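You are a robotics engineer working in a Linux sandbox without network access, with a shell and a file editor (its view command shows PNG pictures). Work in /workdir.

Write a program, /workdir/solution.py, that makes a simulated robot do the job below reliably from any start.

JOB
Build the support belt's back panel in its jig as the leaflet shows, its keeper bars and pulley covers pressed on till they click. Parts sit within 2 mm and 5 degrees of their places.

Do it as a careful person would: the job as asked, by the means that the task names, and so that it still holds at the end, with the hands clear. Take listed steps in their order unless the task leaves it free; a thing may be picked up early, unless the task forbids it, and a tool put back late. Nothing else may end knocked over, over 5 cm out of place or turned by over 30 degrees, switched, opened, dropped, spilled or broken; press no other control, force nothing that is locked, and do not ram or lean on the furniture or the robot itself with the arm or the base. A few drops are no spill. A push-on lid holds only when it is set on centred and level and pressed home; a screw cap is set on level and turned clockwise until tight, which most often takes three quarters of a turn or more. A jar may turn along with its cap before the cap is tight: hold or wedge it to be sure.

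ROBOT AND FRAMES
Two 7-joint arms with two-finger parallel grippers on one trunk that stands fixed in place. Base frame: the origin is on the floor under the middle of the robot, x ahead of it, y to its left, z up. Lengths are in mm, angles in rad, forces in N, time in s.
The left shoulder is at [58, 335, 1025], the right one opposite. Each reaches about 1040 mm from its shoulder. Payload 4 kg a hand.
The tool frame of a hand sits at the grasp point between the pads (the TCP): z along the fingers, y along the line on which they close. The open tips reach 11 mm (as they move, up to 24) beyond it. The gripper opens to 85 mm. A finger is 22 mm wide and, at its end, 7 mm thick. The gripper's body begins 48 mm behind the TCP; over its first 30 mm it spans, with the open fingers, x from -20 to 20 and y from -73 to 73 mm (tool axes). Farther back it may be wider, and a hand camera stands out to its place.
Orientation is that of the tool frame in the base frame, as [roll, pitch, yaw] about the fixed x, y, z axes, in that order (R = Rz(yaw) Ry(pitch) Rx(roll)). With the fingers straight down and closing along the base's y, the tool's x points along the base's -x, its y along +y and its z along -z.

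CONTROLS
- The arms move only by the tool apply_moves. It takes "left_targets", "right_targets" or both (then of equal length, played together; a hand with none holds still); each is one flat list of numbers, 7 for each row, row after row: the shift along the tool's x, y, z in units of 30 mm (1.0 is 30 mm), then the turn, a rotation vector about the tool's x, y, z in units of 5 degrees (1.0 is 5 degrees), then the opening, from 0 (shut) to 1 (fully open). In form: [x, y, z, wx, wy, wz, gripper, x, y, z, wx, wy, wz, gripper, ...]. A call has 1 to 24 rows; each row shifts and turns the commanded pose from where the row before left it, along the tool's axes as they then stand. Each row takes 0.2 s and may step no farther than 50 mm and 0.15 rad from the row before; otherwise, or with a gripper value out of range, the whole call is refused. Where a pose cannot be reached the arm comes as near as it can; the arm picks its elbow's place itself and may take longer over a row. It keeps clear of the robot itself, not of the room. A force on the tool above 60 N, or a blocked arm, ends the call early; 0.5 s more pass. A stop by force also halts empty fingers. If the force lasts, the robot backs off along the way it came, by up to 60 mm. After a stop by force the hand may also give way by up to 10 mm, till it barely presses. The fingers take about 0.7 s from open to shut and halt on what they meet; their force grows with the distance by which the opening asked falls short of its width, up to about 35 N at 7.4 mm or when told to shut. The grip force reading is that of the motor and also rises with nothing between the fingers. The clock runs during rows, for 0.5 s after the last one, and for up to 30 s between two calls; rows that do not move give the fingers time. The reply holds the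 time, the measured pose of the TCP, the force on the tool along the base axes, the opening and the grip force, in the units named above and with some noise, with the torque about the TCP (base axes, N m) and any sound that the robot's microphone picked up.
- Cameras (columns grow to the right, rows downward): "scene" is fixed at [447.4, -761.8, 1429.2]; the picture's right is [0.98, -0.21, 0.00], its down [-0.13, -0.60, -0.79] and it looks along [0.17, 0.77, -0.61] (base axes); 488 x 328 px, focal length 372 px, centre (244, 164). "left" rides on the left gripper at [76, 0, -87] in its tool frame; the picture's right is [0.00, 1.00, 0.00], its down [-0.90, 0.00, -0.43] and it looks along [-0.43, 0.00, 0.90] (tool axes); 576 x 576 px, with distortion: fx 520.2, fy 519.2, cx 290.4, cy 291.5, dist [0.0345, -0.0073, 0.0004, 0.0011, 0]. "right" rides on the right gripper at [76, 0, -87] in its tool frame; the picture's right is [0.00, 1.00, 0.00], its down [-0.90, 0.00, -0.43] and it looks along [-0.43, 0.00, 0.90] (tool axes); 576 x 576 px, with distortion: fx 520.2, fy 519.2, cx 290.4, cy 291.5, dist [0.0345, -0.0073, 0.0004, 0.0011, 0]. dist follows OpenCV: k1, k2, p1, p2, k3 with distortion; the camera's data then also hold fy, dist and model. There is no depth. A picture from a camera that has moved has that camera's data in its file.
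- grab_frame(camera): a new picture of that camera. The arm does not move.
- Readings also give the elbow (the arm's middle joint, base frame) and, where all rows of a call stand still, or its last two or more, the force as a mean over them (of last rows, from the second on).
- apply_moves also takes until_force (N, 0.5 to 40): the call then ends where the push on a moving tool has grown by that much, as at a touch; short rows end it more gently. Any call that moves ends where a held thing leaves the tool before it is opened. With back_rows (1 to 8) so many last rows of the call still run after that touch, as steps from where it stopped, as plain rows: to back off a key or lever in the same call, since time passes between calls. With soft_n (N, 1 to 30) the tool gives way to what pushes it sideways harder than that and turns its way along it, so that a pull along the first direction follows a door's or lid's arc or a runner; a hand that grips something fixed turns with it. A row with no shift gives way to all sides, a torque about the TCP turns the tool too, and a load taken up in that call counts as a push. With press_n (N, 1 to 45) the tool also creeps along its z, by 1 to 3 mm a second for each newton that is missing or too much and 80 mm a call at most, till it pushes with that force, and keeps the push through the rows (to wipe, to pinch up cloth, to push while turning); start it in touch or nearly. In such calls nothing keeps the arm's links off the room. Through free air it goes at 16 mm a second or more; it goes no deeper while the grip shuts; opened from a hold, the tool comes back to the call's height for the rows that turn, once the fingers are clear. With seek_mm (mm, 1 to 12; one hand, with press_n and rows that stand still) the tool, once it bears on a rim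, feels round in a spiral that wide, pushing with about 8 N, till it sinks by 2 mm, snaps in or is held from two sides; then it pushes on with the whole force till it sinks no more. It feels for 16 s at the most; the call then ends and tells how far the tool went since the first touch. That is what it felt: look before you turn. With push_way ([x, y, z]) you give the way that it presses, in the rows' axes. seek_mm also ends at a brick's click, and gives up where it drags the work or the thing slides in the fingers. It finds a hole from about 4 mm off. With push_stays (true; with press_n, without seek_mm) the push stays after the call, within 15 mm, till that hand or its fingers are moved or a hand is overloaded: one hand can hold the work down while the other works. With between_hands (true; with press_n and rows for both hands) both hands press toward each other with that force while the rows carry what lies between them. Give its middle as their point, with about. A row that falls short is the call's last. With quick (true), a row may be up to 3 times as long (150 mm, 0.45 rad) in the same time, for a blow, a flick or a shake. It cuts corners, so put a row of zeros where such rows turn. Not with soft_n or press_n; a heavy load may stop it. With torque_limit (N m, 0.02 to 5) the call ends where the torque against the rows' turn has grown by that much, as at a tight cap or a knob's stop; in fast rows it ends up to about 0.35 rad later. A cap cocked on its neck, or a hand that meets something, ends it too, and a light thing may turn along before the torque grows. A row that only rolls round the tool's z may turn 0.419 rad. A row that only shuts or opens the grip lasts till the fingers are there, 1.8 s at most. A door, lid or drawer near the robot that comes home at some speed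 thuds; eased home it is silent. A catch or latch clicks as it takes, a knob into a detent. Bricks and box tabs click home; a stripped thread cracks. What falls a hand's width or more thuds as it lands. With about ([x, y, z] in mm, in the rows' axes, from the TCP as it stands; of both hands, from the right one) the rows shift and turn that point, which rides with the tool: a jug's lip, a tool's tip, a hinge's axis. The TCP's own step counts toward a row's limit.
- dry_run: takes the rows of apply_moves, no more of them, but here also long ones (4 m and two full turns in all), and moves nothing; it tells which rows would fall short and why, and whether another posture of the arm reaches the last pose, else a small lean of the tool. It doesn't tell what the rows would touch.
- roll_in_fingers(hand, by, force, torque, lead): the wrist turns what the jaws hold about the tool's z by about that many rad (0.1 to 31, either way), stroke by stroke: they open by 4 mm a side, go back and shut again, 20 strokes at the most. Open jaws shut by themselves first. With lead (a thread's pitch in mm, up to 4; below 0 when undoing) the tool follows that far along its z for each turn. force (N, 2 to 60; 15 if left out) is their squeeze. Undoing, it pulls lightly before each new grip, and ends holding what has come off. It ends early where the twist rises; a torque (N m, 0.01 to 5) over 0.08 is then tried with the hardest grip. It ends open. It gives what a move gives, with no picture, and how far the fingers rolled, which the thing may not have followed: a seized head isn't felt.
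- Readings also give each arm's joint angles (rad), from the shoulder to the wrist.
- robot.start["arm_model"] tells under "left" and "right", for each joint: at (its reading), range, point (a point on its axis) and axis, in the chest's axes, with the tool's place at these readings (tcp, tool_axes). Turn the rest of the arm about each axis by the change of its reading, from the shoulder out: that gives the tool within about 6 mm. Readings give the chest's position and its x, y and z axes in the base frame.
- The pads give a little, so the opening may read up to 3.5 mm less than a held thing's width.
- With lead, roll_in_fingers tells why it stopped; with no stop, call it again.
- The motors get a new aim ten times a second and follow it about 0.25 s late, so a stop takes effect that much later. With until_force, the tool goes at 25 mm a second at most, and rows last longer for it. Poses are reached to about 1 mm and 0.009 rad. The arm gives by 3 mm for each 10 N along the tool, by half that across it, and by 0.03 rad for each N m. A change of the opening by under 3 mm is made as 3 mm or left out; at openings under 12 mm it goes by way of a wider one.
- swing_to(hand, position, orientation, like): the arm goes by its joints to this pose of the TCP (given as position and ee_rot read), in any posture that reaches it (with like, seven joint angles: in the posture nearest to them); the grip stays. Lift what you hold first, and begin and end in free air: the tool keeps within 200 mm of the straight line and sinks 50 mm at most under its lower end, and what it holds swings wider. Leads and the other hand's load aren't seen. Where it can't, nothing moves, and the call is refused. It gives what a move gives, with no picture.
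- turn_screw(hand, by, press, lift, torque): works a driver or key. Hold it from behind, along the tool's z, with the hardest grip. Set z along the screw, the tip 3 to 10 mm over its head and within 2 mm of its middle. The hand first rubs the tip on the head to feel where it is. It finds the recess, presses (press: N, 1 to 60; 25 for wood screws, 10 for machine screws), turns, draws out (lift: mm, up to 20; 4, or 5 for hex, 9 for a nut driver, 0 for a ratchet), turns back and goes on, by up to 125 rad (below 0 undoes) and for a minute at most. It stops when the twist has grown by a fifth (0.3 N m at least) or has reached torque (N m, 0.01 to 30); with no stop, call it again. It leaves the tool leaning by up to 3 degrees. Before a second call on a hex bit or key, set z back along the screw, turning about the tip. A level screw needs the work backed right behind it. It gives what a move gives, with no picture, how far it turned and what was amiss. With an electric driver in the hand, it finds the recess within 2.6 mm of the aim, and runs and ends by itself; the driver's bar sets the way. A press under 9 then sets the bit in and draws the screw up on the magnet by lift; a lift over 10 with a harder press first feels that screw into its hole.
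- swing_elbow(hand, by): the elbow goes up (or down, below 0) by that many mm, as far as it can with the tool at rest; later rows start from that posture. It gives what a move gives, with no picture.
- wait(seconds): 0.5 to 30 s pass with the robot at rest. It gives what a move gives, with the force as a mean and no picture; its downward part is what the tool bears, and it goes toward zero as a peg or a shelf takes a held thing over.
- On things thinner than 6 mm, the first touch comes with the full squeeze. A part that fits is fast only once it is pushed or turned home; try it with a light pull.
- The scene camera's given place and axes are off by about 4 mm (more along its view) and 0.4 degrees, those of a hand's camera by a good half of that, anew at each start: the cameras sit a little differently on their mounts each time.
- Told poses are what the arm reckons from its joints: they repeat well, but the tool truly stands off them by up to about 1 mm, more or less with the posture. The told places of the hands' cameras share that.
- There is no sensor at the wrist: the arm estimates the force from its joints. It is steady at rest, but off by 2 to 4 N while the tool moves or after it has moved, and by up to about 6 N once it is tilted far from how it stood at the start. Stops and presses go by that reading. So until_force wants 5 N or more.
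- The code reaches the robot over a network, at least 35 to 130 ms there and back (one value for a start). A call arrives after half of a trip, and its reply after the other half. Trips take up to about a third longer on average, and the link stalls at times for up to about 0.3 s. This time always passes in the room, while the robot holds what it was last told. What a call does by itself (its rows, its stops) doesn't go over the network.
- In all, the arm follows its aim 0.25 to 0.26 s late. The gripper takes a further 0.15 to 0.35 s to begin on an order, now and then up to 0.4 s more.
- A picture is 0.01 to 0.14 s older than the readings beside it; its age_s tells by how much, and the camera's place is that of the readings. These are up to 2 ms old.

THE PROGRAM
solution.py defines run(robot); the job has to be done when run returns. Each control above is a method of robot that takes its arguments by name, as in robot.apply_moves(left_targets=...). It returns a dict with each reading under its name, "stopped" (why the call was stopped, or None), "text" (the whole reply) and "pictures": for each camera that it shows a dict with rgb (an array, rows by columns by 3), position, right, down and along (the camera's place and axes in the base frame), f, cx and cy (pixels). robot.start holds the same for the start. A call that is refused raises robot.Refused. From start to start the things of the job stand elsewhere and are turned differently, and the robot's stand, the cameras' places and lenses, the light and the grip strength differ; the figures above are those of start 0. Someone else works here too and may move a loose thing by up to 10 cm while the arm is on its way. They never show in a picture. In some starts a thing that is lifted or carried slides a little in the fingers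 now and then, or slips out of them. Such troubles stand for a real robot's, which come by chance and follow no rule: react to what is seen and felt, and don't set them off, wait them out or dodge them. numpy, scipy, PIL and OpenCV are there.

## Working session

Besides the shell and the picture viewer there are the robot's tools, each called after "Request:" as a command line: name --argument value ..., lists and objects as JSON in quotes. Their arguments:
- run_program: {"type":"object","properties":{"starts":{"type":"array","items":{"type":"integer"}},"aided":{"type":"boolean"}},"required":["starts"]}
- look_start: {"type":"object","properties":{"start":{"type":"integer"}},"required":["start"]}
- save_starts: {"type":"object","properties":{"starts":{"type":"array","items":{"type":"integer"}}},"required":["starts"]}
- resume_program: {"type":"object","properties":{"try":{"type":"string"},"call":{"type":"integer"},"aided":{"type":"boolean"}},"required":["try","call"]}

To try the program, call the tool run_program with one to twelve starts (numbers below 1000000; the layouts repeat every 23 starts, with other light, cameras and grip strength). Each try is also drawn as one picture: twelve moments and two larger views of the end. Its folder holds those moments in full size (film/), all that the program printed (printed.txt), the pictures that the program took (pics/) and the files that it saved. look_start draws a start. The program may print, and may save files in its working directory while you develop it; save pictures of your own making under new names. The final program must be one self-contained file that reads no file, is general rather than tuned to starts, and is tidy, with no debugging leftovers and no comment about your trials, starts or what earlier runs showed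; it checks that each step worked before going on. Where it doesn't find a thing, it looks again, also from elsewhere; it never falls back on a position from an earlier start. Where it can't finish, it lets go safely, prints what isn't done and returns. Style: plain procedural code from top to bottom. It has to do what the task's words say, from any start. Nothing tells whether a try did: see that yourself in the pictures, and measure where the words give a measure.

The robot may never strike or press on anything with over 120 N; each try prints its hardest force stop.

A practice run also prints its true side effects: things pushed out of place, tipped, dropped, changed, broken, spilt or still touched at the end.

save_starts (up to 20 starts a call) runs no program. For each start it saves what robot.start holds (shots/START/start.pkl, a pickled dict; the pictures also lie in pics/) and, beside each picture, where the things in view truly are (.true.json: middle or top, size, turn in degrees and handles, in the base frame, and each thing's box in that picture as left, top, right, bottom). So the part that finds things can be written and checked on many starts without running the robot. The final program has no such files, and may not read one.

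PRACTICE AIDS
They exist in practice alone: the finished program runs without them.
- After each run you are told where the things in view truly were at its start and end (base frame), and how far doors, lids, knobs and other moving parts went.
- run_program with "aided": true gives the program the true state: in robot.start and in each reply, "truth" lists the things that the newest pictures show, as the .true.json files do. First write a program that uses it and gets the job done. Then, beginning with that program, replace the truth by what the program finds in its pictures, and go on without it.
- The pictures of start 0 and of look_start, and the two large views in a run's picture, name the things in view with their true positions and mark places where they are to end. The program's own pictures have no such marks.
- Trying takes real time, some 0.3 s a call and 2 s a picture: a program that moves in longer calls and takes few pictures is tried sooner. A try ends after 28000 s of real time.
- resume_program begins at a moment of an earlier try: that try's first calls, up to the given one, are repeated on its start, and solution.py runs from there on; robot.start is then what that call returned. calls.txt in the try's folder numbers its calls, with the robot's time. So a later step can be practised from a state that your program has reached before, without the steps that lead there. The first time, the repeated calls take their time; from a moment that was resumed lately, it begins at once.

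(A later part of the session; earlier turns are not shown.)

```bash
cd /workdir; cat src/e_plan.py
```

```text
# ---------------------------------------------------------------- planning grips

MAP_CORNER = np.array([380.0, -700.0])
MAP_SIZE = (720, 1400)             # cells of 1 mm
CARRY = 50.0                       # the height over the table at which parts are carried


def height_map(hand, but=None):
    """How high the bench is at each place: table, board, jig, what is mounted, loose things, leaflet."""
    arm = state[hand]
    heights = np.full(MAP_SIZE, arm["table"], np.float32)
    placed = [("jig", arm["jig"])] + [(kind, arm["jig"] @ seat) for kind, seat in state["done"]]
    placed += [(thing["kind"], thing["pose"]) for thing in arm["things"] if thing is not but]
    if "board" in arm:
        placed.append((BOARD[hand], arm["board"]))
    bodies = [apply(frame, body) for kind, frame in placed for body in bodies_of(kind)]
    x, y, z = arm["jig"][:3, 3]
    bodies += [box_corners((x + 112 + back, 1100), (y - 290, y + 290), (z + 2.2 * back + 10,)) for back in range(0, 130, 5)]
    for body in sorted(bodies, key=lambda corners: corners[:, 2].max()):
        hull = cv2.convexHull(np.round(8 * (body[:, :2] - MAP_CORNER)[:, ::-1]).astype(np.int32))
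        cv2.fillConvexPoly(heights, hull, float(body[:, 2].max()), shift=3)
    return cv2.dilate(heights, np.ones((3, 3), np.uint8))


def heights_at(heights, points):
    cells = np.clip(np.round(points[..., :2] - MAP_CORNER).astype(int), 0, np.array(MAP_SIZE) - 1)
    return heights[cells[..., 0], cells[..., 1]]


def clearance(heights, points):
    return np.min(points[:, 2] - heights_at(heights, points))


@functools.lru_cache(maxsize=None)
def hand_points(*gaps):
    """Points on the outside of the hand in the tool frame, with the fingers at each of the gaps."""
    points = [(x, y, z) for x, y, z in box_corners((-20, 0, 20), (-68, -45, 45, 68), (-55,))]
    points += [(x, y, z) for x, y, z in box_corners((-45, 0, 45), (-45, 0, 45), (-110, -300))]
    points += [(x, y, z) for x, y, z in box_corners((60, 100), (-25, 25), (-72,))]
    for gap in gaps:
        tip, half = finger_length(gap), gap / 2
        finger = [(x, half + out, tip) for x in np.linspace(-11, 11, 9) for out in (0, 3.5, PAD_THICKNESS)]
        finger += [(x, half + out, tip - up) for x in (-11, 11) for out in (0, PAD_THICKNESS) for up in range(4, 38, 4)]
        finger += [(x * wide, half + out, tip - up) for x in (-1, 0, 1)
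                   for wide, out, up in ((7, 12, 8), (8, 14, 14), (10, 17, 24), (14, 24, 42))]
        points += finger + [(x, -y, z) for x, y, z in finger]
    return np.array(points, float)


def hand_fits(hand, heights, tool, gaps, room=1.0):
    """Whether the hand can stand there, and above there, without touching anything."""
    return (np.linalg.norm(wrist(tool) - SHOULDER[hand]) < REACH and clearance(heights, apply(tool, hand_points(*gaps))) > room
            and reachable(hand, tool) and reachable(hand, shifted(tool, 30 * UP)))


def grip_pose(kind, heading, lean, roll, offset, top, depth, width):
    """A tool pose on a part that lies along x: the pads reach `depth` below its top at `offset`.

    A bar is taken with the pads' low corners; a round pulley needs their middle.
    """
    axes = turn("z", heading) @ turn("x", roll) @ leaning(0, lean)
    tip = finger_length(width)
    touch = axes @ ((-2.5 if kind == "pulley" else -7) * np.clip(lean / 20, -1, 1), 0, tip)
    lowest = min((axes @ (x, 0, tip))[2] for x in (-PAD_HALF_WIDTH, PAD_HALF_WIDTH))
    aside = turn("z", heading) @ (offset, np.tan(np.radians(roll)) * depth / 2, 0)
    return pose((aside[0] - touch[0], aside[1] - touch[1], top - depth - lowest), axes)


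def seat_ways(hand, kind, seat, held, heights):
    """The cheapest way to bring a part so held onto its seat: its cost and its pose in the jig's frame."""
    length, width, height = SIZE[kind]
    front = apply(inverse(state[hand]["mount"]) @ held, (np.sign(held[0, 0]) * length / 2, 0, height / 2))
    if abs(front[1] / front[2]) > 0.5:
        return np.inf, None
    best = np.inf, None
    for roll in range(0, 17, 2) if kind == "keeper bar" else (0,):
        for heading in range(0, 360, 15) if kind == "pulley" else (0, 180):
            for sign in (1, -1) if roll else (1,):
                lift = width / 2 * np.sin(np.radians(roll))
                way = seat @ pose((0, 0, lift), turn("z", heading) @ turn("x", sign * roll))
                tool = state[hand]["jig"] @ way @ inverse(held)
                if hand_fits(hand, heights, tool, (width, width + 6), 0.3):
                    cost = roll / 2.5 + abs(wrapped(bearing(tool[:3, 0]) - outward(hand, tool[:3, 3]))) / 200
                    best = min(best, (cost, way), key=lambda entry: entry[0])
        if best[1] is not None:
            break
    return best


@functools.lru_cache(maxsize=None)
def grip_choices(kind, over):
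    """The grips that may be tried on a part that has rolled over by so much, cheapest first.

    Each is its cost, the tool's lean along the part, the offset from its middle, the pads' depth, the
    roll about the part, the skew by which the pads turn it as they shut, and their room on each side.
    """
    length, _, height = SIZE[kind]
    if kind in STAYS:
        offsets = {0: range(-40, 41, 8), 90: (0, -66, 66), 180: (-32, 32, -40, 40)}[over]
    elif kind == "pulley":
        offsets = (0,) if over else (0, -4, 4)
    else:
        offsets = np.arange(-(length // 16) + 2, length // 16 - 1) * 8
    deepest = 8 if kind in STAYS else 6 if over else height - 1.5
    slants = {(sign * roll, 0) for sign in (1, -1) for roll in (0, 4, 8, 13, 18, 24, 30, 36) if roll < 10 or kind not in STAYS}
    slants |= {(0, sign * skew) for sign in (1, -1) for skew in (15, 30, 42) if kind in CLICKS and not over}
    choices = [(abs(lean - (5 if over else 27)) / 12 + abs(offset) / (length / 6) + less / 1.5 + abs(roll) / 3 + abs(skew) / 10
                + (6 - room) / 2 + slip_cost(kind, lean, offset, skew, deepest - less), lean, offset, deepest - less, roll, skew, room)
               for lean in range(-30, 51, 5) for offset in offsets for less in (0, 1.5, 3) + (4.5,) * (kind == "pulley")
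               for roll, skew in slants for room in (6, 4, 2.5)]
    return sorted(choice for choice in choices if choice[0] < np.inf)


def slip_cost(kind, lean, offset, skew, depth):
    """The cost of a grip in which a pad meets the part with its sloping end, and so may climb over it."""
    from_corner = PAD_HALF_WIDTH - 2.5 * min(abs(lean) / 20, 1) - offset * np.sign(lean)
    lean, skew = np.radians([abs(lean), abs(skew)])
    if kind == "pulley":
        bite = depth - from_corner * np.sin(lean)
        return np.inf if bite < 2.5 else 3.0 * (bite < 3.5)
    sloping = 2 * PAD_HALF_WIDTH * np.sin(lean) > depth - 3
    return 10.0 * (sloping and np.tan(lean) < 1.75 * np.sin(skew))


def has_missed(tool):
    """Whether a grip much like this one has just failed."""
    tips = (0, 0, finger_length(0))
    return any(np.linalg.norm(apply(tool, tips) - apply(other, tips)) < 5 and abs(tool[:3, 1] @ other[:3, 1]) > 0.97
               for other in state["missed"])


def slides_freely(kind, heights, frames):
    """Whether a part can go through these poses without running into anything."""
    length, width, _ = SIZE[kind]
    underside = box_corners(np.linspace(-length / 2, length / 2, 24), np.linspace(-width / 2, width / 2, 5), (0,))
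    room = [clearance(heights, apply(frame, underside * (0.7 if kind == "pulley" else 1))) for frame in frames]
    return min(room) > min(room[0], 0) - 2


@functools.lru_cache(maxsize=None)
def section(kind, over, up, offset):
    """A rolled-over part where it is gripped: a level frame under it, in its own frame, and its height and width there."""
    _, width, height = SIZE[kind]
    if over == 90:
        thickness, top = (3.1 if offset else STRIP, 3.1 if offset else arch(0)) if kind in STAYS else (height, height)
        return pose((0, -up * width / 2, top - thickness / 2), turn("x", -90 * up)), width, thickness
    if over == 180:
        return pose((0, 0, height), turn("x", 180)), height + STRIP - arch(offset) if kind in STAYS else height, width
    return np.eye(4), arch(offset) + 0.5 if kind in STAYS else height, width


def plan_grip(hand, kind, frame, seat, heights, worst=np.inf):
    """The best grip on a part. One that cannot serve for mounting it serves to lay it down elsewhere."""
    over, up = rolled_over(frame), np.sign(frame[2, 1])
    seat_costs, best = {}, {"cost": worst}
    for cost, lean, offset, depth, roll, skew, room in grip_choices(kind, over):
        if cost >= best["cost"]:
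            break
        level, top, width = section(kind, over, up, offset)
        rolled, skewed = np.radians([abs(roll), abs(skew)])
        gap = round(width * np.cos(rolled) / np.cos(skewed) + depth * np.sin(rolled) + 2 * PAD_HALF_WIDTH * np.tan(skewed) + 2 * room)
        for heading in range(0, 360, 15) if kind == "pulley" and not over else (0, 180):
            pivot = turn("z", heading) @ (offset, 0, 0)
            turns = [pose(pivot - turn("z", by) @ pivot, turn("z", by)) for by in (0, skew / 2, skew)]
            tool = frame @ turns[-1] @ level @ grip_pose(kind, heading, lean, roll, offset, top, depth, width)
            if tool[2, 2] > -0.55 or not hand_fits(hand, heights, tool, (width, gap)) or has_missed(tool):
                continue
            if not hand_fits(hand, heights, shifted(tool, 8 * way_out(tool)), (gap,)):
                continue
            if skew and not slides_freely(kind, heights, [frame @ change for change in turns]):
                continue
            if (lean, offset, depth) not in seat_costs:
                square = inverse(grip_pose(kind, 0, lean, 0, offset, top, depth, width))
                seat_costs[lean, offset, depth] = seat_ways(hand, kind, seat, square, heights)[0] if lean >= 15 else np.inf
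            direct = not over and abs(roll) <= 4 and seat_costs[lean, offset, depth] < 6.4
            twist = abs(wrapped(bearing(tool[:3, 0]) - outward(hand, tool[:3, 3])))
            total = cost + (seat_costs[lean, offset, depth] if direct else 7.0) + twist / 200 + abs(tool[2, 1]) * 2
            if total < best["cost"]:
                best = {"cost": total, "tool": tool, "turn": turns[-1], "gap": gap, "width": width, "direct": direct}
    return best if "tool" in best else None


def plan_drag(hand, part, seat):
    """Where to press on a part that cannot be gripped, and the way to draw it so that it can be."""
    kind, frame = part["kind"], part["pose"]
    _, width, height = SIZE[kind]
    heights, (low, high) = height_map(hand, but=part), bench_corners(hand)
    tops = {0: (0, 0, height), 90: (0, np.sign(frame[2, 1]) * width / 2, height * 0.7), 180: (0, 0, height - STRIP)}
    top = apply(frame, tops[rolled_over(frame)])
    ahead = outward(hand, top)
    tool = fingertip_pose(hand, top, ahead + wrapped(bearing(frame[:3, 0]) - ahead, 180) * (kind in STAYS))
    on_jig = np.all(np.abs(apply(inverse(state[hand]["jig"]), top)[:2]) < np.array(SIZE["jig"][:2]) / 2)
    for worst, distance, heading in itertools.product((4, 12, 20), (12, 20) if on_jig else (20, 35, 55, 80), range(0, 360, 30)):
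        way = distance * turn("z", heading)[:, 0]
        end = (top + way)[:2]
        if (np.all(end > np.minimum(low + (20, -40), top[:2])) and np.all(end < np.maximum(high + 40, top[:2]))
                and slides_freely(kind, heights, [shifted(frame, way * share) for share in np.linspace(0, 1, 9)])
                and all(hand_fits(hand, heights, shifted(tool, way * share), (0,), -1.0) for share in (0, 0.5, 1))
                and plan_grip(hand, kind, shifted(frame, way * 0.75), seat, heights, worst)):
            return tool, way
    return None


def way_out(tool):
    """The most upward direction along the pads."""
    return unit(UP - tool[2, 1] * tool[:3, 1])


def bench_corners(hand):
    """The lowest and highest x and y of the jig and the hand's board: between them there is table."""
    arm = state[hand]
    known = [apply(arm["jig"], bodies_of("jig")[0])]
    known += [apply(arm["board"], bodies_of(BOARD[hand])[0])] if "board" in arm else []
    return np.vstack(known).min(axis=0)[:2], np.vstack(known).max(axis=0)[:2]


def free_places(hand, kind, heights):
    """Level places on the hand's side, among the jig and the board, with room for a part and the fingers."""
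    arm = state[hand]
    length, width, _ = SIZE[kind]
    low, high = bench_corners(hand)
    spots = np.array(list(itertools.product(np.arange(low[0], arm["jig"][0, 3], 8), np.arange(low[1], high[1], 8))))
    spots = spots[SIDE[hand] * (spots[:, 1] - arm["jig"][1, 3]) > 0]
    around = box_corners(np.linspace(-length / 2 - 4, length / 2 + 4, 24), np.linspace(-width / 2 - 14, width / 2 + 14, 9), (0,))
    places = []
    for heading in range(0, 180, 30):
        points = spots[:, None] + (around @ turn("z", heading).T)[:, :2]
        levels = heights_at(heights, points)
        free = np.all((points > low) & (points < high), axis=(1, 2)) & (np.ptp(levels, axis=1) < 0.5) & (levels[:, 0] < arm["table"] + 9)
        places += [pose((*spot, level), turn("z", heading)) for spot, level in zip(spots[free], levels[free, 0])]
    return places


def plan_rest(hand):
    """A tool pose that lays the held part as flat as it can on a free, level place within easy reach."""
    arm = state[hand]
    kind, held, width = arm["held"]["kind"], arm["held"]["pose"], arm["held"]["width"]
    heights = height_map(hand)
    corners = np.vstack(bodies_of(kind))
    here = arm["tool"] @ held
    places = free_places(hand, kind, heights)
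    places.sort(key=lambda place: np.linalg.norm((place - here)[:2, 3]) + abs(place[0, 3] - 630))
    toppling = np.degrees(np.arctan2(SIZE[kind][1], 0.9 * SIZE[kind][2]))
    slants = [180] if rolled_over(here) == 180 else np.linspace(0, toppling - 10, 6)
    for most, slant in itertools.product((1, 3, 6, 12, 20), slants):
        for place, flip, sign in itertools.product(places[::len(places) // 150 + 1], (0, 180), (1, -1) if slant else (1,)):
            frame = place @ pose(rotation=turn("z", flip) @ turn("x", sign * slant))
            tool = shifted(frame @ inverse(held), (place[2, 3] + 0.8 - apply(frame, corners)[:, 2].min()) * UP)
            if tool[2, 2] < -0.35 and reachable(hand, tool, 20):
                drop = max(1.0 - clearance(heights, apply(tool, hand_points(width, width + 10))), 0)
                if drop < most:
                    return shifted(tool, drop * UP)
    raise Setback(f"there is no free place to lay a {kind} down")


def fingertip_pose(hand, point, heading=None):
    """The tool pose at which the lowest edge of the shut fingers is at the point."""
    for lean in range(15, 50, 5):
        axes = leaning(outward(hand, point) if heading is None else heading, lean)
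        tool = pose(point - axes @ (-PAD_HALF_WIDTH, 0, finger_length(0)), axes)
        if reachable(hand, tool, 25):
            break
    return tool
```

```bash
cd /workdir; cat src/f_handle.py src/g_job.py; cat dev/tail.py dev/chaos.py dev/body23.py; cat lg3.sh
```

```text
# ---------------------------------------------------------------- handling parts

def rise(hand, to=CARRY + 30):
    """Lifts the TCP straight up to a height over the table."""
    arm = state[hand]
    for _ in range(3):
        if arm["tool"][2, 3] < arm["table"] + to - 3:
            move(hand, shifted(arm["aim"], UP * (arm["table"] + to - arm["aim"][2, 3])), step=15)


def press_down(hand, force, rows):
    """Pushes down with so many newtons; the way leans toward the shoulder, as the arm gives outward."""
    arm = state[hand]
    way = -UP - 0.25 * turn("z", outward(hand, arm["aim"][:3, 3]))[:, 0]
    return move(hand, rest=rows, press_n=force, push_way=[float(v) for v in unit(way) @ arm["aim"][:3, :3]])


def feel_height(hand, point):
    """The height at which the shut fingers touch what lies at about that point."""
    arm = state[hand]
    tool = fingertip_pose(hand, point)
    move(hand, shifted(tool, 35 * UP), gap=0)
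    move(hand, shifted(tool, 6 * UP), step=15)
    touch = move(hand, shifted(tool, -7 * UP), step=1.5, rest=0, until_force=6)
    log("touch", apply(arm["tool"], (-PAD_HALF_WIDTH, 0, finger_length(0)))[2] - point[2], arm["force"])  #DEV
    if touch["stopped"]:
        press_down(hand, 8, 3)
        follow_readings(hand, 1.0)
    height = apply(arm["tool"], (-PAD_HALF_WIDTH, 0, finger_length(0)))[2]
    log("pressed", height - point[2], height - 14, arm["force"])  #DEV
    rise(hand)
    if not touch["stopped"]:
        raise Setback("the shell was not felt where it was seen")
    return height


def calibrate(hand):
    """Finds the jig and feels its height; several views of it tell how the camera sits on the hand."""
    arm, side = state[hand], SIDE[hand]
    arm["mount_error"] = np.eye(4)
    move(hand, gap=FULL_GAP)
    jig, view = find_jig(hand, BENCH_MIDDLE, BENCH_MIDDLE[2] + np.arange(-45, 46, 15))
    views, ahead = [view], outward(hand, jig[:3, 3])
    for aside, distance, heading, lean in (((0, 0), 300, 0, 25), ((0, 50), 230, -55, 28), ((0, 0), 260, 0, 50),
                                           ((0, 50), 230, 55, 28), ((-30, 50), 230, 0, 12)):
        target = jig[:3, 3] + (aside[0], side * aside[1], 13)
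        move(hand, viewpoint(hand, target, distance, ahead + side * heading, lean))
        views.append(look(hand))
    jig, support = fit(SHAPE["jig"], jig, views, (10, 10, 20, LEVEL, LEVEL, 3), (14, 10, 7, 5, 4, 3, 2, 2), calibrate=True)
    log("calibrate", hand, jig[:3, 3], support, twist_of(arm["mount_error"]))  #DEV
    if support < 0.72:
        raise Setback("the views of the jig did not agree")
    arm["table"] = jig[2, 3]
    arm["table"] = jig[2, 3] = feel_height(hand, apply(jig, (0, side * 30, 14))) - 14
    arm["jig"] = fit(SHAPE["jig"], jig, views, (2, 2, 0.1, LEVEL, LEVEL, 1), (5, 4, 3, 2, 2), calibrate=True)[0]
    log("calibrate", hand, arm["jig"][:3, 3], twist_of(arm["mount_error"]))  #DEV


def squared(kind, held):
    """A part's pose in the tool frame once the pads have turned it square to them and centred it."""
    centre = middle(kind, held)
    if kind == "pulley":
        held = held @ pose(rotation=turn("z", bearing(held[1, :2]) - 90))
    axes = spin(swing(held[:3, 1], np.array([0, np.sign(held[1, 1]), 0]))) @ held[:3, :3]
    return pose(centre * (1, 0, 1) - axes[:, 2] * SIZE[kind][2] / 2, axes)


def check_hold(hand):
    arm = state[hand]
    if arm["gap"] < arm["held"]["width"] - min(3.5, arm["held"]["width"] * 0.7):
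        raise Setback(f"the {arm['held']['kind']} is not between the fingers")


def take(hand, part, grip):
    """Grips a part, after a last look that it still lies as it did, and lifts it."""
    arm, kind = state[hand], part["kind"]
    out = 8 * way_out(grip["tool"])
    above = shifted(grip["tool"], out + 25 * UP)
    move(hand, above, gap=grip["gap"])
    if not arrived(hand, above):
        move(hand, shifted(arm["aim"], 60 * UP))
        park(hand)
        move(hand, shifted(above, 60 * UP), above)
    if not arrived(hand, above):
        raise Setback(f"the arm does not reach the {kind}")
    frame, support = fit(shape_of(kind, part["pose"]), part["pose"], [look(hand)], (1.5, 1.5, 0.3, 0.5, 0.3, 1), (12, 8, 5, 3))
    change = twist_of(inverse(part["pose"]) @ frame)
    log("hover", change[:3], np.degrees(change[3:]), support)  #DEV
    if support < 0.25 or np.linalg.norm(change[:3]) > 3.5:
        raise Setback(f"the {kind} no longer lies where it did")
    nudge = (frame[:3, 3] - part["pose"][:3, 3]) * (1, 1, 0)
    frame, tool = shifted(part["pose"], nudge), shifted(grip["tool"], nudge)
    state["missed"].append(tool)
    move(hand, shifted(tool, out + 6 * UP), step=15, rest=0)
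    move(hand, shifted(tool, out), tool, step=3, until_force=7)
    if arm["tool"][2, 3] > tool[2, 3] + 2.5:
        raise Setback(f"the fingers met something beside the {kind}")
    move(hand, gap=0, rest=3)
    held = inverse(arm["tool"]) @ frame @ grip["turn"]
    arm["held"] = {"kind": kind, "width": grip["width"], "pose": squared(kind, held) if grip["direct"] else held}
    arm["things"] = [thing for thing in arm["things"] if thing is not part]
    log("gripped", arm["gap"], arm["tool"][:3, 3] - tool[:3, 3], arm["force"])  #DEV
    check_hold(hand)
    if arm["gap"] > grip["width"] + 5:
        raise Setback(f"the fingers hold something other than the {kind}")
    state["missed"].clear()
    lowest = apply(frame, np.vstack(bodies_of(kind)))[:, 2].min()
    move(hand, shifted(arm["aim"], UP * (arm["table"] + CARRY - lowest)), step=10)
    check_hold(hand)


def carry(hand, goal):
    """Carries the held part to a tool pose, well short of the leaflet; a small part goes round the stays."""
    arm = state[hand]
    x, y = arm["jig"][:2, 3]
    past_stays = arm["held"]["kind"] in KINDS["right"] and arm["aim"][1, 3] < y < goal[1, 3]
    bend = [shifted(end, (min(x - (130 if past_stays else 20) - end[0, 3], 0), 0, 0)) for end in (arm["aim"], goal)]
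    move(hand, *bend, goal, step=25)
    check_hold(hand)
    if not arrived(hand, goal) or abs(arm["joints"][6]) > 2.9:
        log("DETOUR", arm["joints"])  #DEV
        park(hand)
        move(hand, shifted(bend[1], 60 * UP), bend[1], goal, step=25)
        check_hold(hand)
    if not arrived(hand, goal):
        raise Setback(f"the arm does not reach the place for the {arm['held']['kind']}")


def drag(hand, tool, way):
    """Presses on a part with the shut fingers and draws it along the bench."""
    arm = state[hand]
    move(hand, shifted(tool, 35 * UP), gap=0)
    move(hand, shifted(tool, 9 * UP), step=15, rest=0)
    if move(hand, shifted(tool, -4 * UP), step=1.5, rest=0, until_force=6)["stopped"]:
        move(hand, shifted(arm["aim"], way), step=2.5, press_n=6, push_way=(-UP @ arm["aim"][:3, :3]).tolist())
        follow_readings(hand, 1.0)
    rise(hand)


def let_go(hand, room=6.0):
    """Opens the fingers a little and draws them up and away."""
    arm = state[hand]
    move(hand, gap=max(arm["gap"], 6) + room, rest=3)
    arm["held"] = None
    move(hand, shifted(arm["aim"], 18 * way_out(arm["aim"])), step=6, rest=0)
    rise(hand)


def lay_down(hand):
    """Lays the held part on a free place, from where it can be gripped better; returns that place."""
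    arm = state[hand]
    tool = plan_rest(hand)
    place = (tool @ arm["held"]["pose"])[:3, 3]
    log("lay down", place, tilt(tool @ arm["held"]["pose"]))  #DEV
    carry(hand, shifted(tool, UP * (arm["table"] + CARRY - place[2])))
    move(hand, shifted(tool, 14 * UP), step=15, rest=0)
    move(hand, tool, step=2.5, until_force=6)
    let_go(hand, 9.0)
    return place


def hand_over():
    """Turns a stay that the left hand took on its back: the right hand takes it over from the other side."""
    left, right = state["left"], state["right"]
    kind, width = left["held"]["kind"], left["held"]["width"]
    rise("left", 200)
    move("left", pose((560, 25, left["table"] + 260), turn("x", -90) @ leaning(0, 10)), step=25)
    check_hold("left")
    frame = left["tool"] @ left["held"]["pose"]
    tool = max((frame @ grip_pose(kind, heading, 25, 0, 0, arch(0) + 0.5, 8, width) for heading in (0, 180)),
               key=lambda tool: tool[0, 0])
    move("right", shifted(tool, 90 * frame[:3, 2]), gap=width + 20)
    move("right", shifted(tool, 20 * frame[:3, 2]), tool, step=5, until_force=7)
    if arrived("right", tool):
        move("right", gap=0, rest=3)
    log("hand over", right["gap"], right["tool"][:3, 3] - tool[:3, 3], right["force"], left["force"], right["joints"], left["joints"])  #DEV
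    taken = abs(right["gap"] - width) < 3
    giver = "left" if taken else "right"
    if taken:
        right["held"] = dict(left["held"], pose=squared(kind, inverse(right["tool"]) @ frame))
        left["held"], state["working"] = None, "right"
    move(giver, gap=width + 20, rest=3)
    move(giver, state[giver]["aim"] @ pose((0, 0, -90)), step=15)
    park(giver)
    if not taken:
        raise Setback(f"the {kind} could not be handed over")


def see_held(view):
    """Measures how the part sits in the fingers; tells whether it shows.

    One view tells height and slope only roughly, so these are changed only where the part has plainly slid.
    """
    held = state[view["hand"]]["held"]
    kind, guess = held["kind"], view["tool"] @ held["pose"]
    starts = [guess @ pose((slide, 0, sink), turn("y", slope))
              for slide, sink, slope in itertools.product((0, 4, -4, 9, -9), (0, -3), (0, 7, -7))]
    frame, support = max((fit(SHAPE[kind], start, [view], (3, 0.8, 2, 2, 5, 0.5)) for start in starts), key=lambda entry: entry[1])
    change = inverse(guess) @ frame
    slid = kind != "pulley" and (abs(change[2, 3]) > 3.2 or abs(change[2, 0]) > np.radians(5))
    if not slid:
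        frame = fit(SHAPE[kind], guess @ pose((*change[:2, 3], 0)), [view], (2, 0.8, 0.05, LEVEL, LEVEL, 0.4), (4, 3, 2))[0]
    log("held", twist_of(inverse(guess) @ frame)[:3], np.degrees(twist_of(inverse(guess) @ frame)[3:]), support, "loose z %.1f pitch %.1f" % (change[2, 3], -np.degrees(change[2, 0])), "SLID" * bool(slid))  #DEV
    if support > 0.5:
        held["pose"] = inverse(view["tool"]) @ frame
    return support > 0.5


def aim_at_seat(hand, seat, spread):
    """Looks at the held part and the shell together; returns the tool pose that seats it, or None."""
    arm = state[hand]
    view = look(hand)
    if not see_held(view):
        return None
    before = arm["jig"]  #DEV
    if shell_in([view], spread) is None:
        refind_jig(hand)
        raise Setback("the jig has been moved")
    log("shell", arm["jig"][:3, 3], bearing(arm["jig"][:3, 0]), arm["jig"][:3, 3] - before[:3, 3])  #DEV
    return seating_pose(hand, seat)


def seating_pose(hand, seat):
    arm = state[hand]
    way = seat_ways(hand, arm["held"]["kind"], seat, arm["held"]["pose"], height_map(hand))[1]
    return None if way is None else arm["jig"] @ way @ inverse(arm["held"]["pose"])


def insert(hand, seat):
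    """Brings the held part into its slot or onto its posts or pins; False if this grip will not do."""
    arm = state[hand]
    kind = arm["held"]["kind"]
    entry = ENTRY[kind] - seat[2, 3]
    tool = seating_pose(hand, seat)
    if tool is None:
        return False
    carry(hand, shifted(tool, (CARRY - seat[2, 3]) * UP))
    tool = aim_at_seat(hand, seat, 2.5)
    for attempt in range(8):
        if tool is None:
            break
        move(hand, shifted(tool, (entry + 3) * UP), step=6, until_force=8)
        check_hold(hand)
        tool = aim_at_seat(hand, seat, 1.0)
        if tool is None:
            break
        aside = min(attempt // 2, 2) * 0.35 * turn("z", 137 * attempt)[:, 0]
        move(hand, shifted(tool, aside + (entry + 1.5) * UP), shifted(tool, aside - 0.5 * UP), step=1.5, until_force=6)
        check_hold(hand)
        short = arm["tool"][2, 3] - tool[2, 3]
        log("insert", kind, attempt, "short %.1f" % short, (arm["tool"] - tool)[:2, 3], arm["force"])  #DEV
        if np.linalg.norm((arm["tool"] - tool)[:2, 3]) < 4 and short < (1.2 + 0.45 * attempt if kind in STAYS else entry - 2.8):
            return True
    rise(hand)
    return False


def press_home(hand, kind, seat):
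    """Presses on a keeper bar or a cover with the shut fingers until it clicks."""
    arm = state[hand]
    length, _, height = SIZE[kind]
    for along, force in ((0, 22), (0, 34), (0, 45), (0.36, 45), (-0.36, 45), (0, 45)):
        if state["clicked"]:
            break
        tool = fingertip_pose(hand, apply(arm["jig"] @ seat, (along * length if kind != "cover" else along * 30, 0, height)))
        if np.linalg.norm(tool[:3, 3] - arm["aim"][:3, 3]) > 6:
            rise(hand, 75)
            move(hand, shifted(tool, 22 * UP), gap=0)
            move(hand, shifted(tool, 9 * UP), step=15, rest=0)
            move(hand, shifted(tool, -2 * UP), step=2, rest=0, until_force=6)
        log("press from %.1f" % (arm["tool"][2, 3] - tool[2, 3]), state["clicked"])  #DEV
        if not state["clicked"]:
            press_down(hand, force, 6)
            follow_readings(hand, 1.0)
        log("pressed", along, force, arm["tool"][:3, 3] - tool[:3, 3], arm["force"], state["clicked"])  #DEV
    rise(hand)


def is_seated(hand, kind, seat):
    """Whether a part is seen, from two sides, to sit in its place."""
    arm = state[hand]
    views = two_views(hand, kind, arm["jig"] @ seat)
    if shell_in(views) is None:
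        refind_jig(hand)
        views = two_views(hand, kind, arm["jig"] @ seat)
        shell_in(views)
    place = arm["jig"] @ seat
    frame, support = fit(SHAPE[kind], place, views, (2, 2, 3, 5, 3, 2))
    length, width, height = SIZE[kind]
    corners = box_corners((-length / 2, length / 2), (-width / 2, width / 2), (height,))
    if kind == "pulley":
        frame = frame @ pose(rotation=turn("z", bearing(place[:3, 0]) - bearing(frame[:3, 0])))
    errors = apply(inverse(place) @ frame, corners) - corners
    log("misfit", kind, errors.mean(axis=0), np.abs(errors).max(axis=0), support)  #DEV
    return support > 0.5 and np.abs(errors[:, :2].mean(axis=0)).max() < 1.8 and errors[:, 2].max() < (2.5 if kind in STAYS else 4.5)


# ---------------------------------------------------------------- the work

MOST_GOES = 12                     # at one step


def find_and_plan(hand, kind, seat, first_look):
    """Searches for a loose part of a kind, from one place after another; returns it and a grip on it."""
    arm = state[hand]
    asides = [(-30, 305), (-30, 120), (110, 330), (-160, 330), (-30, 480), (-160, 100), (-30, -80)]
    places = [arm["jig"][:3, 3] + (x, y * SIDE[hand], 8) for x, y in asides]
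    for place in ([] if first_look is None else [np.r_[first_look[:2], places[0][2]]]) + places:
        parts = [thing for thing in survey(hand, place) if thing["kind"] == kind]
        log("survey", place, [(t["kind"], t["pose"][:3, 3].round(), round(t["score"], 2)) for t in arm["things"]])  #DEV
        if first_look is None:
            parts.sort(key=lambda part: (part["score"] < 0.62, rolled_over(part["pose"]), part["pose"][0, 3]))
        else:
            parts.sort(key=lambda part: np.linalg.norm(part["pose"][:2, 3] - first_look[:2]))
        for part in parts:
            if not inspect(hand, part):
                log("not confirmed", part["pose"][:3, 3])  #DEV
                continue
            part = uppermost(hand, part)
            grip = plan_grip(hand, part["kind"], part["pose"], seat, height_map(hand, but=part))
            log("part", part["pose"][:3, 3], bearing(part["pose"][:3, 0]), tilt(part["pose"]), grip and (grip["cost"], grip["direct"], grip["gap"], (inverse(part["pose"]) @ grip["tool"])[:3, 2:].T.ravel()))  #DEV
            if grip:
                return part, grip
            pull = plan_drag(hand, part, seat)
            log("DRAG", pull and pull[1])  #DEV
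            if pull:
                return part, {"drag": pull}
    raise Setback(f"no {kind} was found that can be gripped")


def recover(hand):
    """After a setback: lays down what is still held, and lifts the hand clear."""
    arm = state[hand]
    if arm["held"] and abs(arm["gap"] - arm["held"]["width"]) < min(4, 0.7 * arm["held"]["width"]):
        rise(hand)
        try:
            return lay_down(hand)
        except Setback:
            move(hand, shifted(arm["aim"], -80 * UP), step=3, until_force=6)
    place = arm["tool"][:3, 3]
    let_go(hand)
    return place


def review(hand):
    """Looks over the stays or pulleys that nothing holds down yet; one that is off its seat is to be done again."""
    arm = state[hand]
    clicked = [seat for kind, seat in state["done"] if kind in CLICKS and kind in KINDS[hand]]
    loose = [(kind, seat) for kind, seat in state["done"] if kind in KINDS[hand] and kind not in CLICKS
             and not any(kind in STAYS or abs(seat[1, 3] - lid[1, 3]) < 1 for lid in clicked)]
    if not loose:
        return
    move(hand, viewpoint(hand, arm["jig"][:3, 3], 340, 0), gap=FULL_GAP)
    view = look(hand)
    found = shell_in([view], 3.0) is not None
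    for kind, seat in loose:
        place = arm["jig"] @ seat
        frame, support = fit(SHAPE[kind], place, [view], (1.5, 1.5, 0.3, 0.3, 0.3, 0.5), (4, 3, 2))
        log("review", kind, found, (frame - place)[:2, 3], support)  #DEV
        if not (found and support > 0.65 and np.linalg.norm((frame - place)[:2, 3]) < 1.6 or is_seated(hand, kind, seat)):
            print(f"A {kind} has left its seat.")
            log("REDO", kind)  #DEV
            state["done"] = [step for step in state["done"] if step[1] is not seat]


def mount(kind, seat):
    """One go at putting a part in its place. Where it only gets the part nearer to that, it notes where it lies."""
    hand = state["working"]
    part, grip = find_and_plan(hand, kind, seat, state.pop("last_seen", None))
    if "drag" in grip:
        drag(hand, *grip["drag"])
        state["last_seen"] = part["pose"][:3, 3] + grip["drag"][1]
        return
    take(hand, part, grip)
    ready = grip["direct"] and part["kind"] == kind
    if rolled_over(part["pose"]) == 180:
        hand_over()
        hand, ready = "right", True
    state["clicked"] = False
    if not (ready and insert(hand, seat)):
        state["last_seen"] = lay_down(hand)
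        return
    let_go(hand)
    if kind in CLICKS:
        press_home(hand, kind, seat)
    if is_seated(hand, kind, seat) and (state["clicked"] or kind not in CLICKS):
        state["done"].append((kind, seat))
    else:
        print(f"The {kind} does not sit right; taking it again.")
        state["last_seen"] = apply(state[hand]["jig"], seat[:3, 3])


def persist(step, hand):
    """Runs a step in which a hand gets its bearings, again after a setback."""
    for _ in range(3):
        try:
            return step(hand)
        except Setback as setback:
            print(f"Trying again: {setback}.")
            log("SETBACK", setback)  #DEV
    raise Setback(f"the {hand} hand could not get its bearings")


def steps_left():
    return [(kind, seat) for kind, seat in STEPS if not any(seat is other for _, other in state["done"])]


def build():
    """Works through the leaflet's steps in their order, with several goes at each."""
    for hand in SIDE:
        park(hand)
    persist(calibrate, "right")
    park("right")
    persist(calibrate, "left")
    state["working"], most_done, goes = "left", 0, 0
    while steps_left():
        kind, seat = steps_left()[0]
        hand = "left" if kind in KINDS["left"] else "right"
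        if hand != state["working"]:
            park(state["working"])
            state["working"] = hand
            persist(refind_jig, hand)
        goes = 1 if len(state["done"]) > most_done else goes + 1
        most_done = max(most_done, len(state["done"]))
        if goes > MOST_GOES:
            raise Setback(f"a {kind} could not be mounted")
        if goes == 1: log("=====", kind, seat[:3, 3])  #DEV
        try:
            if kind in CLICKS or goes > 2:
                review(hand)
            mount(*steps_left()[0])
        except Setback as setback:
            print(f"Trying again: {setback}.")
            log("SETBACK", setback)  #DEV
            state["last_seen"] = recover(state["working"])


def run(robot):
    wake(robot)
    try:
        build()
    except (Setback, robot.Refused) as reason:
        print(f"Stopping: {reason}.")
    for hand in SIDE:
        state[hand]["aim"] = state[hand]["tool"].copy()
        if state[hand]["held"]:
            recover(hand)
        park(hand)
    missing = [kind for kind, _ in steps_left()]
    print("Not mounted: " + ", ".join(missing) + "." if missing else "The back panel is built.")


# DEV ONLY
import pickle, traceback
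np.set_printoptions(precision=2, suppress=True, linewidth=250)
LOG, META, TRACE = [], [], []
def fmt(a):
    if isinstance(a, (float, np.floating)): return "%.2f" % a
    if isinstance(a, (list, tuple)): return "(" + " ".join(fmt(v) for v in a) + ")"
    return str(a)
def log(*a): LOG.append("%6.1f #%d " % (state.get("clock") or 0, len(META)) + " ".join(fmt(v) for v in a))
_make_view = make_view
def make_view(hand, picture):
    p = dict(picture); p["png"] = cv2.imencode(".png", p.pop("rgb"))[1]
    a = state[hand]
    META.append(dict(hand=hand, pic=p, tool=a["tool"], gap=a["gap"], held=a["held"] and dict(a["held"]), jig=a.get("jig"), table=a.get("table"),
                     posture=a.get("posture"), mount=a["mount"], mount_error=a["mount_error"], done=len(state["done"]), things=[dict(t) for t in a["things"]], board=a.get("board")))
    return _make_view(hand, picture)
_run = run
def run(robot):
    try: _run(robot)
    except Exception: LOG.append(traceback.format_exc()); print(traceback.format_exc()[-400:])
    open("log.txt", "w").write("\n".join(LOG) + "\n")
    pickle.dump(META, open("meta.pkl", "wb")); pickle.dump(TRACE, open("trace.pkl", "wb"))

# DEV ONLY: drops
import random
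_carry, _wake = carry, wake
class Dropper:
    def __init__(self, robot):
        self.r, self.armed = robot, None
        self.rng = random.Random(int(robot.start["pictures"]["scene"]["rgb"].sum()))
    def __getattr__(self, name): return getattr(self.r, name)
    def apply_moves(self, **kw):
        if not self.armed: return self.r.apply_moves(**kw)
        hand, self.armed = self.armed, None
        rows = np.reshape(kw[hand + "_targets"], (-1, 7)).copy()
        k = min(int(len(rows) * self.rng.random() ** 0.7), 20)
        rows = np.vstack([rows, np.zeros((4, 7))])[:k + 4]
        rows[k:, 6] = (state[hand]["held"]["width"] + 7) / FULL_GAP
        self.r.apply_moves(**{hand + "_targets": rows.ravel().tolist()})
        reply = dict(self.r.apply_moves(**{hand + "_targets": [0.0] * 21}))
        reply["stopped"] = "CHAOS DROP " + state[hand]["held"]["kind"]
        state["drops"] = state.get("drops", 0) + 1
        return reply
def wake(robot): _wake(Dropper(robot))
def carry(hand, goal):
    R = state["robot"]; key = ("dropped", len(state["done"]))
    if state.get(key, 0) < 2 and R.rng.random() < 0.42:
        R.armed = hand; state[key] = state.get(key, 0) + 1
    _carry(hand, goal)
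def run(robot):
    restore(robot)
    state["working"] = HAND = "right" if SAVED["done"] >= 6 else "left"
    state["last_seen"] = state[HAND]["jig"][:3, 3] + (-30, 0 if HAND == "right" else 200, 0)
    for go in range(8):
        if len(state["done"]) > SAVED["done"]: break
        try:
            if go > 1: review(HAND)
            mount(*steps_left()[0])
        except Setback as setback:
            log("SETBACK", setback); state["last_seen"] = recover(state["working"])
    park(state["working"])
#!/bin/bash
# only the steps that were not plain
./lg2.sh "$@" | grep -vP '^\d+#\d+ [a-z ]+: s P\(t\d+ dir\)( i\S+){1,2}( p\d\d| <snap>)* M\([^)]*\)$' | cut -c1-300
```

Request:
resume_program --try "032_start307" --call 403

```text
start 307: the program ran to its end; ended at 971 s after 145 calls; force stops 0; side effects: none; picture: runs/033_start307/film.png
truly, at the start (base frame, mm): wide stay middle [632.0, 280.0, 755.0], turned -88.0 degrees; wide stay middle [636.0, 172.0, 755.0], turned -88.0 degrees; narrow stay middle [634.0, 226.0, 755.0], turned -88.0 degrees; narrow stay middle [638.0, 120.0, 755.0], turned -88.0 degrees; lace pulley middle [819.0, -362.0, 752.0], turned -13.0 degrees; lace pulley middle [692.0, -329.0, 752.0], turned 27.0 degrees; lace pulley middle [677.0, -431.0, 752.0], turned -88.0 degrees; lace pulley middle [602.0, -329.0, 752.0], turned 43.0 degrees; keeper bar middle [760.0, 180.0, 752.0], turned -75.0 degrees; pulley cover middle [747.0, -427.0, 752.0], turned 74.0 degrees; keeper bar middle [532.0, 231.0, 749.0], turned -88.0 degrees; pulley cover middle [546.0, -296.0, 750.0], turned -179.0 degrees; stay board middle [690.0, 202.0, 744.0], turned -88.0 degrees; back shell middle [720.0, -95.0, 760.0], turned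 -90.0 degrees; panel jig middle [720.0, -95.0, 748.0], turned -90.0 degrees
truly, at the end (base frame, mm): wide stay middle [720.0, -115.0, 761.0], turned -90.0 degrees; wide stay middle [720.0, -76.0, 761.0], turned -90.0 degrees; narrow stay middle [720.0, -150.0, 761.0], turned -90.0 degrees; narrow stay middle [720.0, -42.0, 761.0], turned -90.0 degrees; lace pulley middle [742.0, -204.0, 759.0], turned -48.0 degrees; keeper bar middle [651.0, -96.0, 763.0], turned -90.0 degrees; pulley cover middle [747.0, -427.0, 752.0], turned 74.0 degrees; keeper bar middle [789.0, -96.0, 763.0], turned -90.0 degrees; pulley cover middle [546.0, -296.0, 750.0], turned -179.0 degrees; pulley board middle [695.0, -391.0, 744.0], turned -88.0 degrees; stay board middle [690.0, 202.0, 744.0], turned -88.0 degrees
```

```bash
cd /workdir; cut -c1-260 runs/033_start307/log.txt
```

```text
 640.6 #1 survey [689.72 -94.73 748.04] ((pulley [681. -95. 748.] 0.85) (cover [ 746. -427.  748.] 0.90) (cover [ 548. -297.  747.] 0.81))
 647.1 #3 part [682.19 -97.14 758.72] -148.30 22.22 (22.47 False 36 [-0.22 -0.22 -0.95  2.04  7.7  28.7 ])
 655.7 #4 hover [ 0.1  -0.01 -0.01] [-0.06 -0.   -0.  ] 0.78
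 660.4 #4   move right [678.9 -92.6 791.4] off [0.42 2.56 3.27] stopped in row 1 (right hand): the held thing left the tool; the commanded pose is now the
 660.4 #4 gripped 0.00 [0.49 2.49 3.19] [ 0.1 -3.7 -3.4]
 660.4 #4 SETBACK the pulley is not between the fingers
 667.1 #5 survey [678.9  -92.6  748.04] ((pulley [685. -96. 748.] 0.84) (cover [ 746. -427.  748.] 0.90) (cover [ 548. -297.  747.] 0.81))
 672.8 #7 part [685.89 -98.48 758.71] -145.22 24.21 None
 672.8 #7 DRAG None
 704.8 #8 survey [ 689.72 -399.73  748.04] ((cover [ 747. -427.  748.] 0.89) (cover [ 548. -297.  747.] 0.79) (pulley [686. -98. 759.] 0.84))
 709.2 #9 survey [ 689.72 -214.73  748.04] ((cover [ 746. -427.  749.] 0.87) (pulley [685. -95. 748.] 0.80) (cover [ 548. -296.  747.] 0.80))
 715.2 #11 part [686.05 -98.65 759.32] -145.89 24.43 (16.54 False 29 [ 0.21  0.08 -0.98 -2.04  2.43 29.67])
 725.2 #12 hover [-0.19 -0.23 -0.03] [ 0.   -0.02  0.  ] 0.71
 729.7 #12   move right [682.  -87.4 788.3] off [-0.24  1.61  0.63] stopped in row 1 (right hand): the held thing left the tool; the commanded pose is now the
 729.7 #12 gripped 0.00 [-0.15  1.51  0.96] [-1.  -2.5 -0.9]
 729.7 #12 SETBACK the pulley is not between the fingers
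 737.7 #13 review pulley True [0.26 0.49] 0.85
 737.7 #13 review pulley True [ 0.31 -0.03] 0.85
 737.7 #13 review pulley True [-0.11 -0.29] 0.85
 739.6 #14 survey [682.   -87.4  747.79] ((pulley [ 672. -103.  748.] 0.84) (cover [ 746. -427.  749.] 0.87) (cover [ 548. -296.  747.] 0.80))
 745.7 #16 part [ 672.13 -104.58  758.44] -162.05 22.71 (17.64 False 36 [-0.25 -0.25 -0.94  0.66  6.66 28.68])
 753.9 #17 hover [0.09 0.12 0.01] [-0.04 -0.01  0.  ] 0.73
 758.6 #17   move right [ 670.5 -100.2  792.4] off [ 0.61 -0.23  4.99] stopped in row 2 (right hand): the held thing left the tool; the commanded pose is now the
 758.6 #17 gripped 0.00 [0.56 0.02 4.94] [-0.7 -1.6 -2.1]
 758.6 #17 SETBACK the pulley is not between the fingers
 764.1 #18 review pulley True [0.11 0.41] 0.85
 764.1 #18 review pulley True [0.26 0.57] 0.85
 764.1 #18 review pulley True [-0.08 -0.33] 0.84
 766.0 #19 survey [ 670.5  -100.2   748.02] ((pulley [677. -94. 748.] 0.87) (cover [ 746. -427.  749.] 0.87) (cover [ 548. -296.  747.] 0.80))
 772.7 #21 part [678.07 -96.3  758.15] -150.03 17.77 (15.92 False 36 [-0.23 -0.17 -0.96  0.2   4.93 29.27])
 780.1 #22 hover [ 0.07 -0.03 -0.06] [0.01 0.01 0.  ] 0.78
 784.9 #22   move right [676.7 -91.8 792. ] off [0.92 1.04 4.55] 
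 784.9 #22 gripped 0.00 [0.99 0.96 4.47] [-1.2 -2.1  2.7]
 784.9 #22 SETBACK the pulley is not between the fingers
 788.1 #22   move right [674.8 -91.6 805.4] off [-1.43 -1.39 -4.9 ] 
 790.8 #23 review pulley True [ 0.15 -0.12] 0.88
 790.8 #23 review pulley True [0.28 0.02] 0.85
 790.8 #23 review pulley True [ 0.16 -0.78] 0.86
 792.9 #24 survey [676.7  -91.8  748.01] ((pulley [679. -96. 748.] 0.86) (cover [ 746. -427.  749.] 0.87) (cover [ 548. -296.  747.] 0.80))
 798.8 #26 part [680.04 -98.32 758.44] -147.80 20.15 (21.53 False 36 [-0.22 -0.22 -0.95  4.87  4.87 28.7 ])
 807.4 #27 hover [-0.12 -0.1   0.01] [-0.1  -0.01 -0.  ] 0.82
 812.3 #27   move right [673.4 -95.6 791.5] off [0.35 0.64 4.46] stopped in row 2 (right hand): the held thing left the tool; the commanded pose is now the
 812.3 #27 gripped 0.00 [0.27 0.67 4.43] [-1.2 -2.7 -1.9]
 812.3 #27 SETBACK the pulley is not between the fingers
 818.3 #28 review pulley True [0.02 0.18] 0.88
 818.3 #28 review pulley True [0.1  0.39] 0.83
 818.3 #28 review pulley True [ 0.12 -0.45] 0.86
 820.3 #29 survey [673.4  -95.6  748.04] ((pulley [683. -96. 748.] 0.86) (cover [ 746. -427.  749.] 0.87) (cover [ 548. -296.  747.] 0.80))
 826.1 #31 part [683.4  -97.68 758.38] -147.56 21.98 None
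 826.1 #31 DRAG [ -6.   -10.39   0.  ]
 847.8 #31   move right [685.8 -93.4 794.1] off [ 0.05 -0.13  5.45] stopped in row 9 (right hand): the force on the tool changed by as much as was asked; the 
 849.6 #31   move right [ 681.5 -100.3  795.3] off [1.73 3.4  1.21] 
 850.8 #31   move right [ 678.7 -104.1  812.5] off [-2.8  -3.8  -7.45] 
 853.5 #32 review pulley True [-0.   0.2] 0.86
 853.5 #32 review pulley True [0.13 0.44] 0.87
 853.5 #32 review pulley True [ 0.07 -0.48] 0.85
 855.5 #33 survey [ 677.4  -108.08  747.87] ((pulley [679. -98. 748.] 0.86) (cover [ 746. -427.  749.] 0.87) (cover [ 548. -296.  747.] 0.80))
 861.5 #35 part [ 679.46 -100.24  758.5 ] -150.09 21.17 None
 861.5 #35 DRAG None
 871.8 #36 survey [ 690.28 -400.72  747.87] ((cover [ 747. -428.  748.] 0.89) (cover [ 548. -297.  747.] 0.80) (pulley [ 679. -100.  759.] 0.86))
 875.6 #37 survey [ 690.28 -215.72  747.87] ((cover [ 746. -427.  749.] 0.87) (pulley [678. -96. 748.] 0.80) (cover [ 548. -296.  747.] 0.80))
 881.7 #39 part [ 679.53 -100.24  758.75] -150.32 21.33 (20.53 False 32 [-0.25 -0.25 -0.94  4.52  5.62 28.68])
 890.7 #40 hover [-0.03 -0.05 -0.05] [ 0.01  0.   -0.  ] 0.78
 895.5 #40   move right [ 674.5 -100.9  793.5] off [ 1.58 -3.06  5.92] stopped in row 2 (right hand): the held thing left the tool; the commanded pose is now the
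 895.5 #40 gripped 0.00 [ 1.46 -2.98  5.99] [-1.5 -1.4 -1.4]
 895.5 #40 SETBACK the pulley is not between the fingers
 901.0 #41 review pulley True [0.23 0.02] 0.87
 901.0 #41 review pulley True [0.15 0.34] 0.84
 901.0 #41 review pulley True [-0.02 -0.64] 0.83
 903.0 #42 survey [ 674.5  -100.9   747.71] ((pulley [679. -94. 748.] 0.85) (cover [ 746. -427.  749.] 0.87) (cover [ 548. -296.  747.] 0.80))
 908.7 #44 part [679.9  -97.07 757.98] -157.76 20.45 None
 908.7 #44 DRAG None
 930.4 #45 survey [ 690.72 -399.35  747.71] ((cover [ 746. -428.  747.] 0.89) (cover [ 547. -297.  747.] 0.78) (pulley [680. -97. 758.] 0.85))
 934.3 #46 survey [ 690.72 -214.35  747.71] ((cover [ 747. -426.  749.] 0.86) (cover [ 548. -296.  747.] 0.78) (pulley [679. -93. 748.] 0.78))
 940.6 #48 part [680.02 -97.24 758.02] -157.89 20.54 None
 940.6 #48 DRAG [ -6.   -10.39   0.  ]
 964.0 #48   move right [683.4 -92.8 793.7] off [ 0.42 -0.07  5.33] stopped in row 9 (right hand): the force on the tool changed by as much as was asked; the 
 965.8 #48   move right [679.9 -98.2 794.6] off [2.7  4.92 0.9 ] 
 966.9 #48   move right [ 677.4 -103.6  811.7] off [-2.5  -5.4  -8.25] 
```

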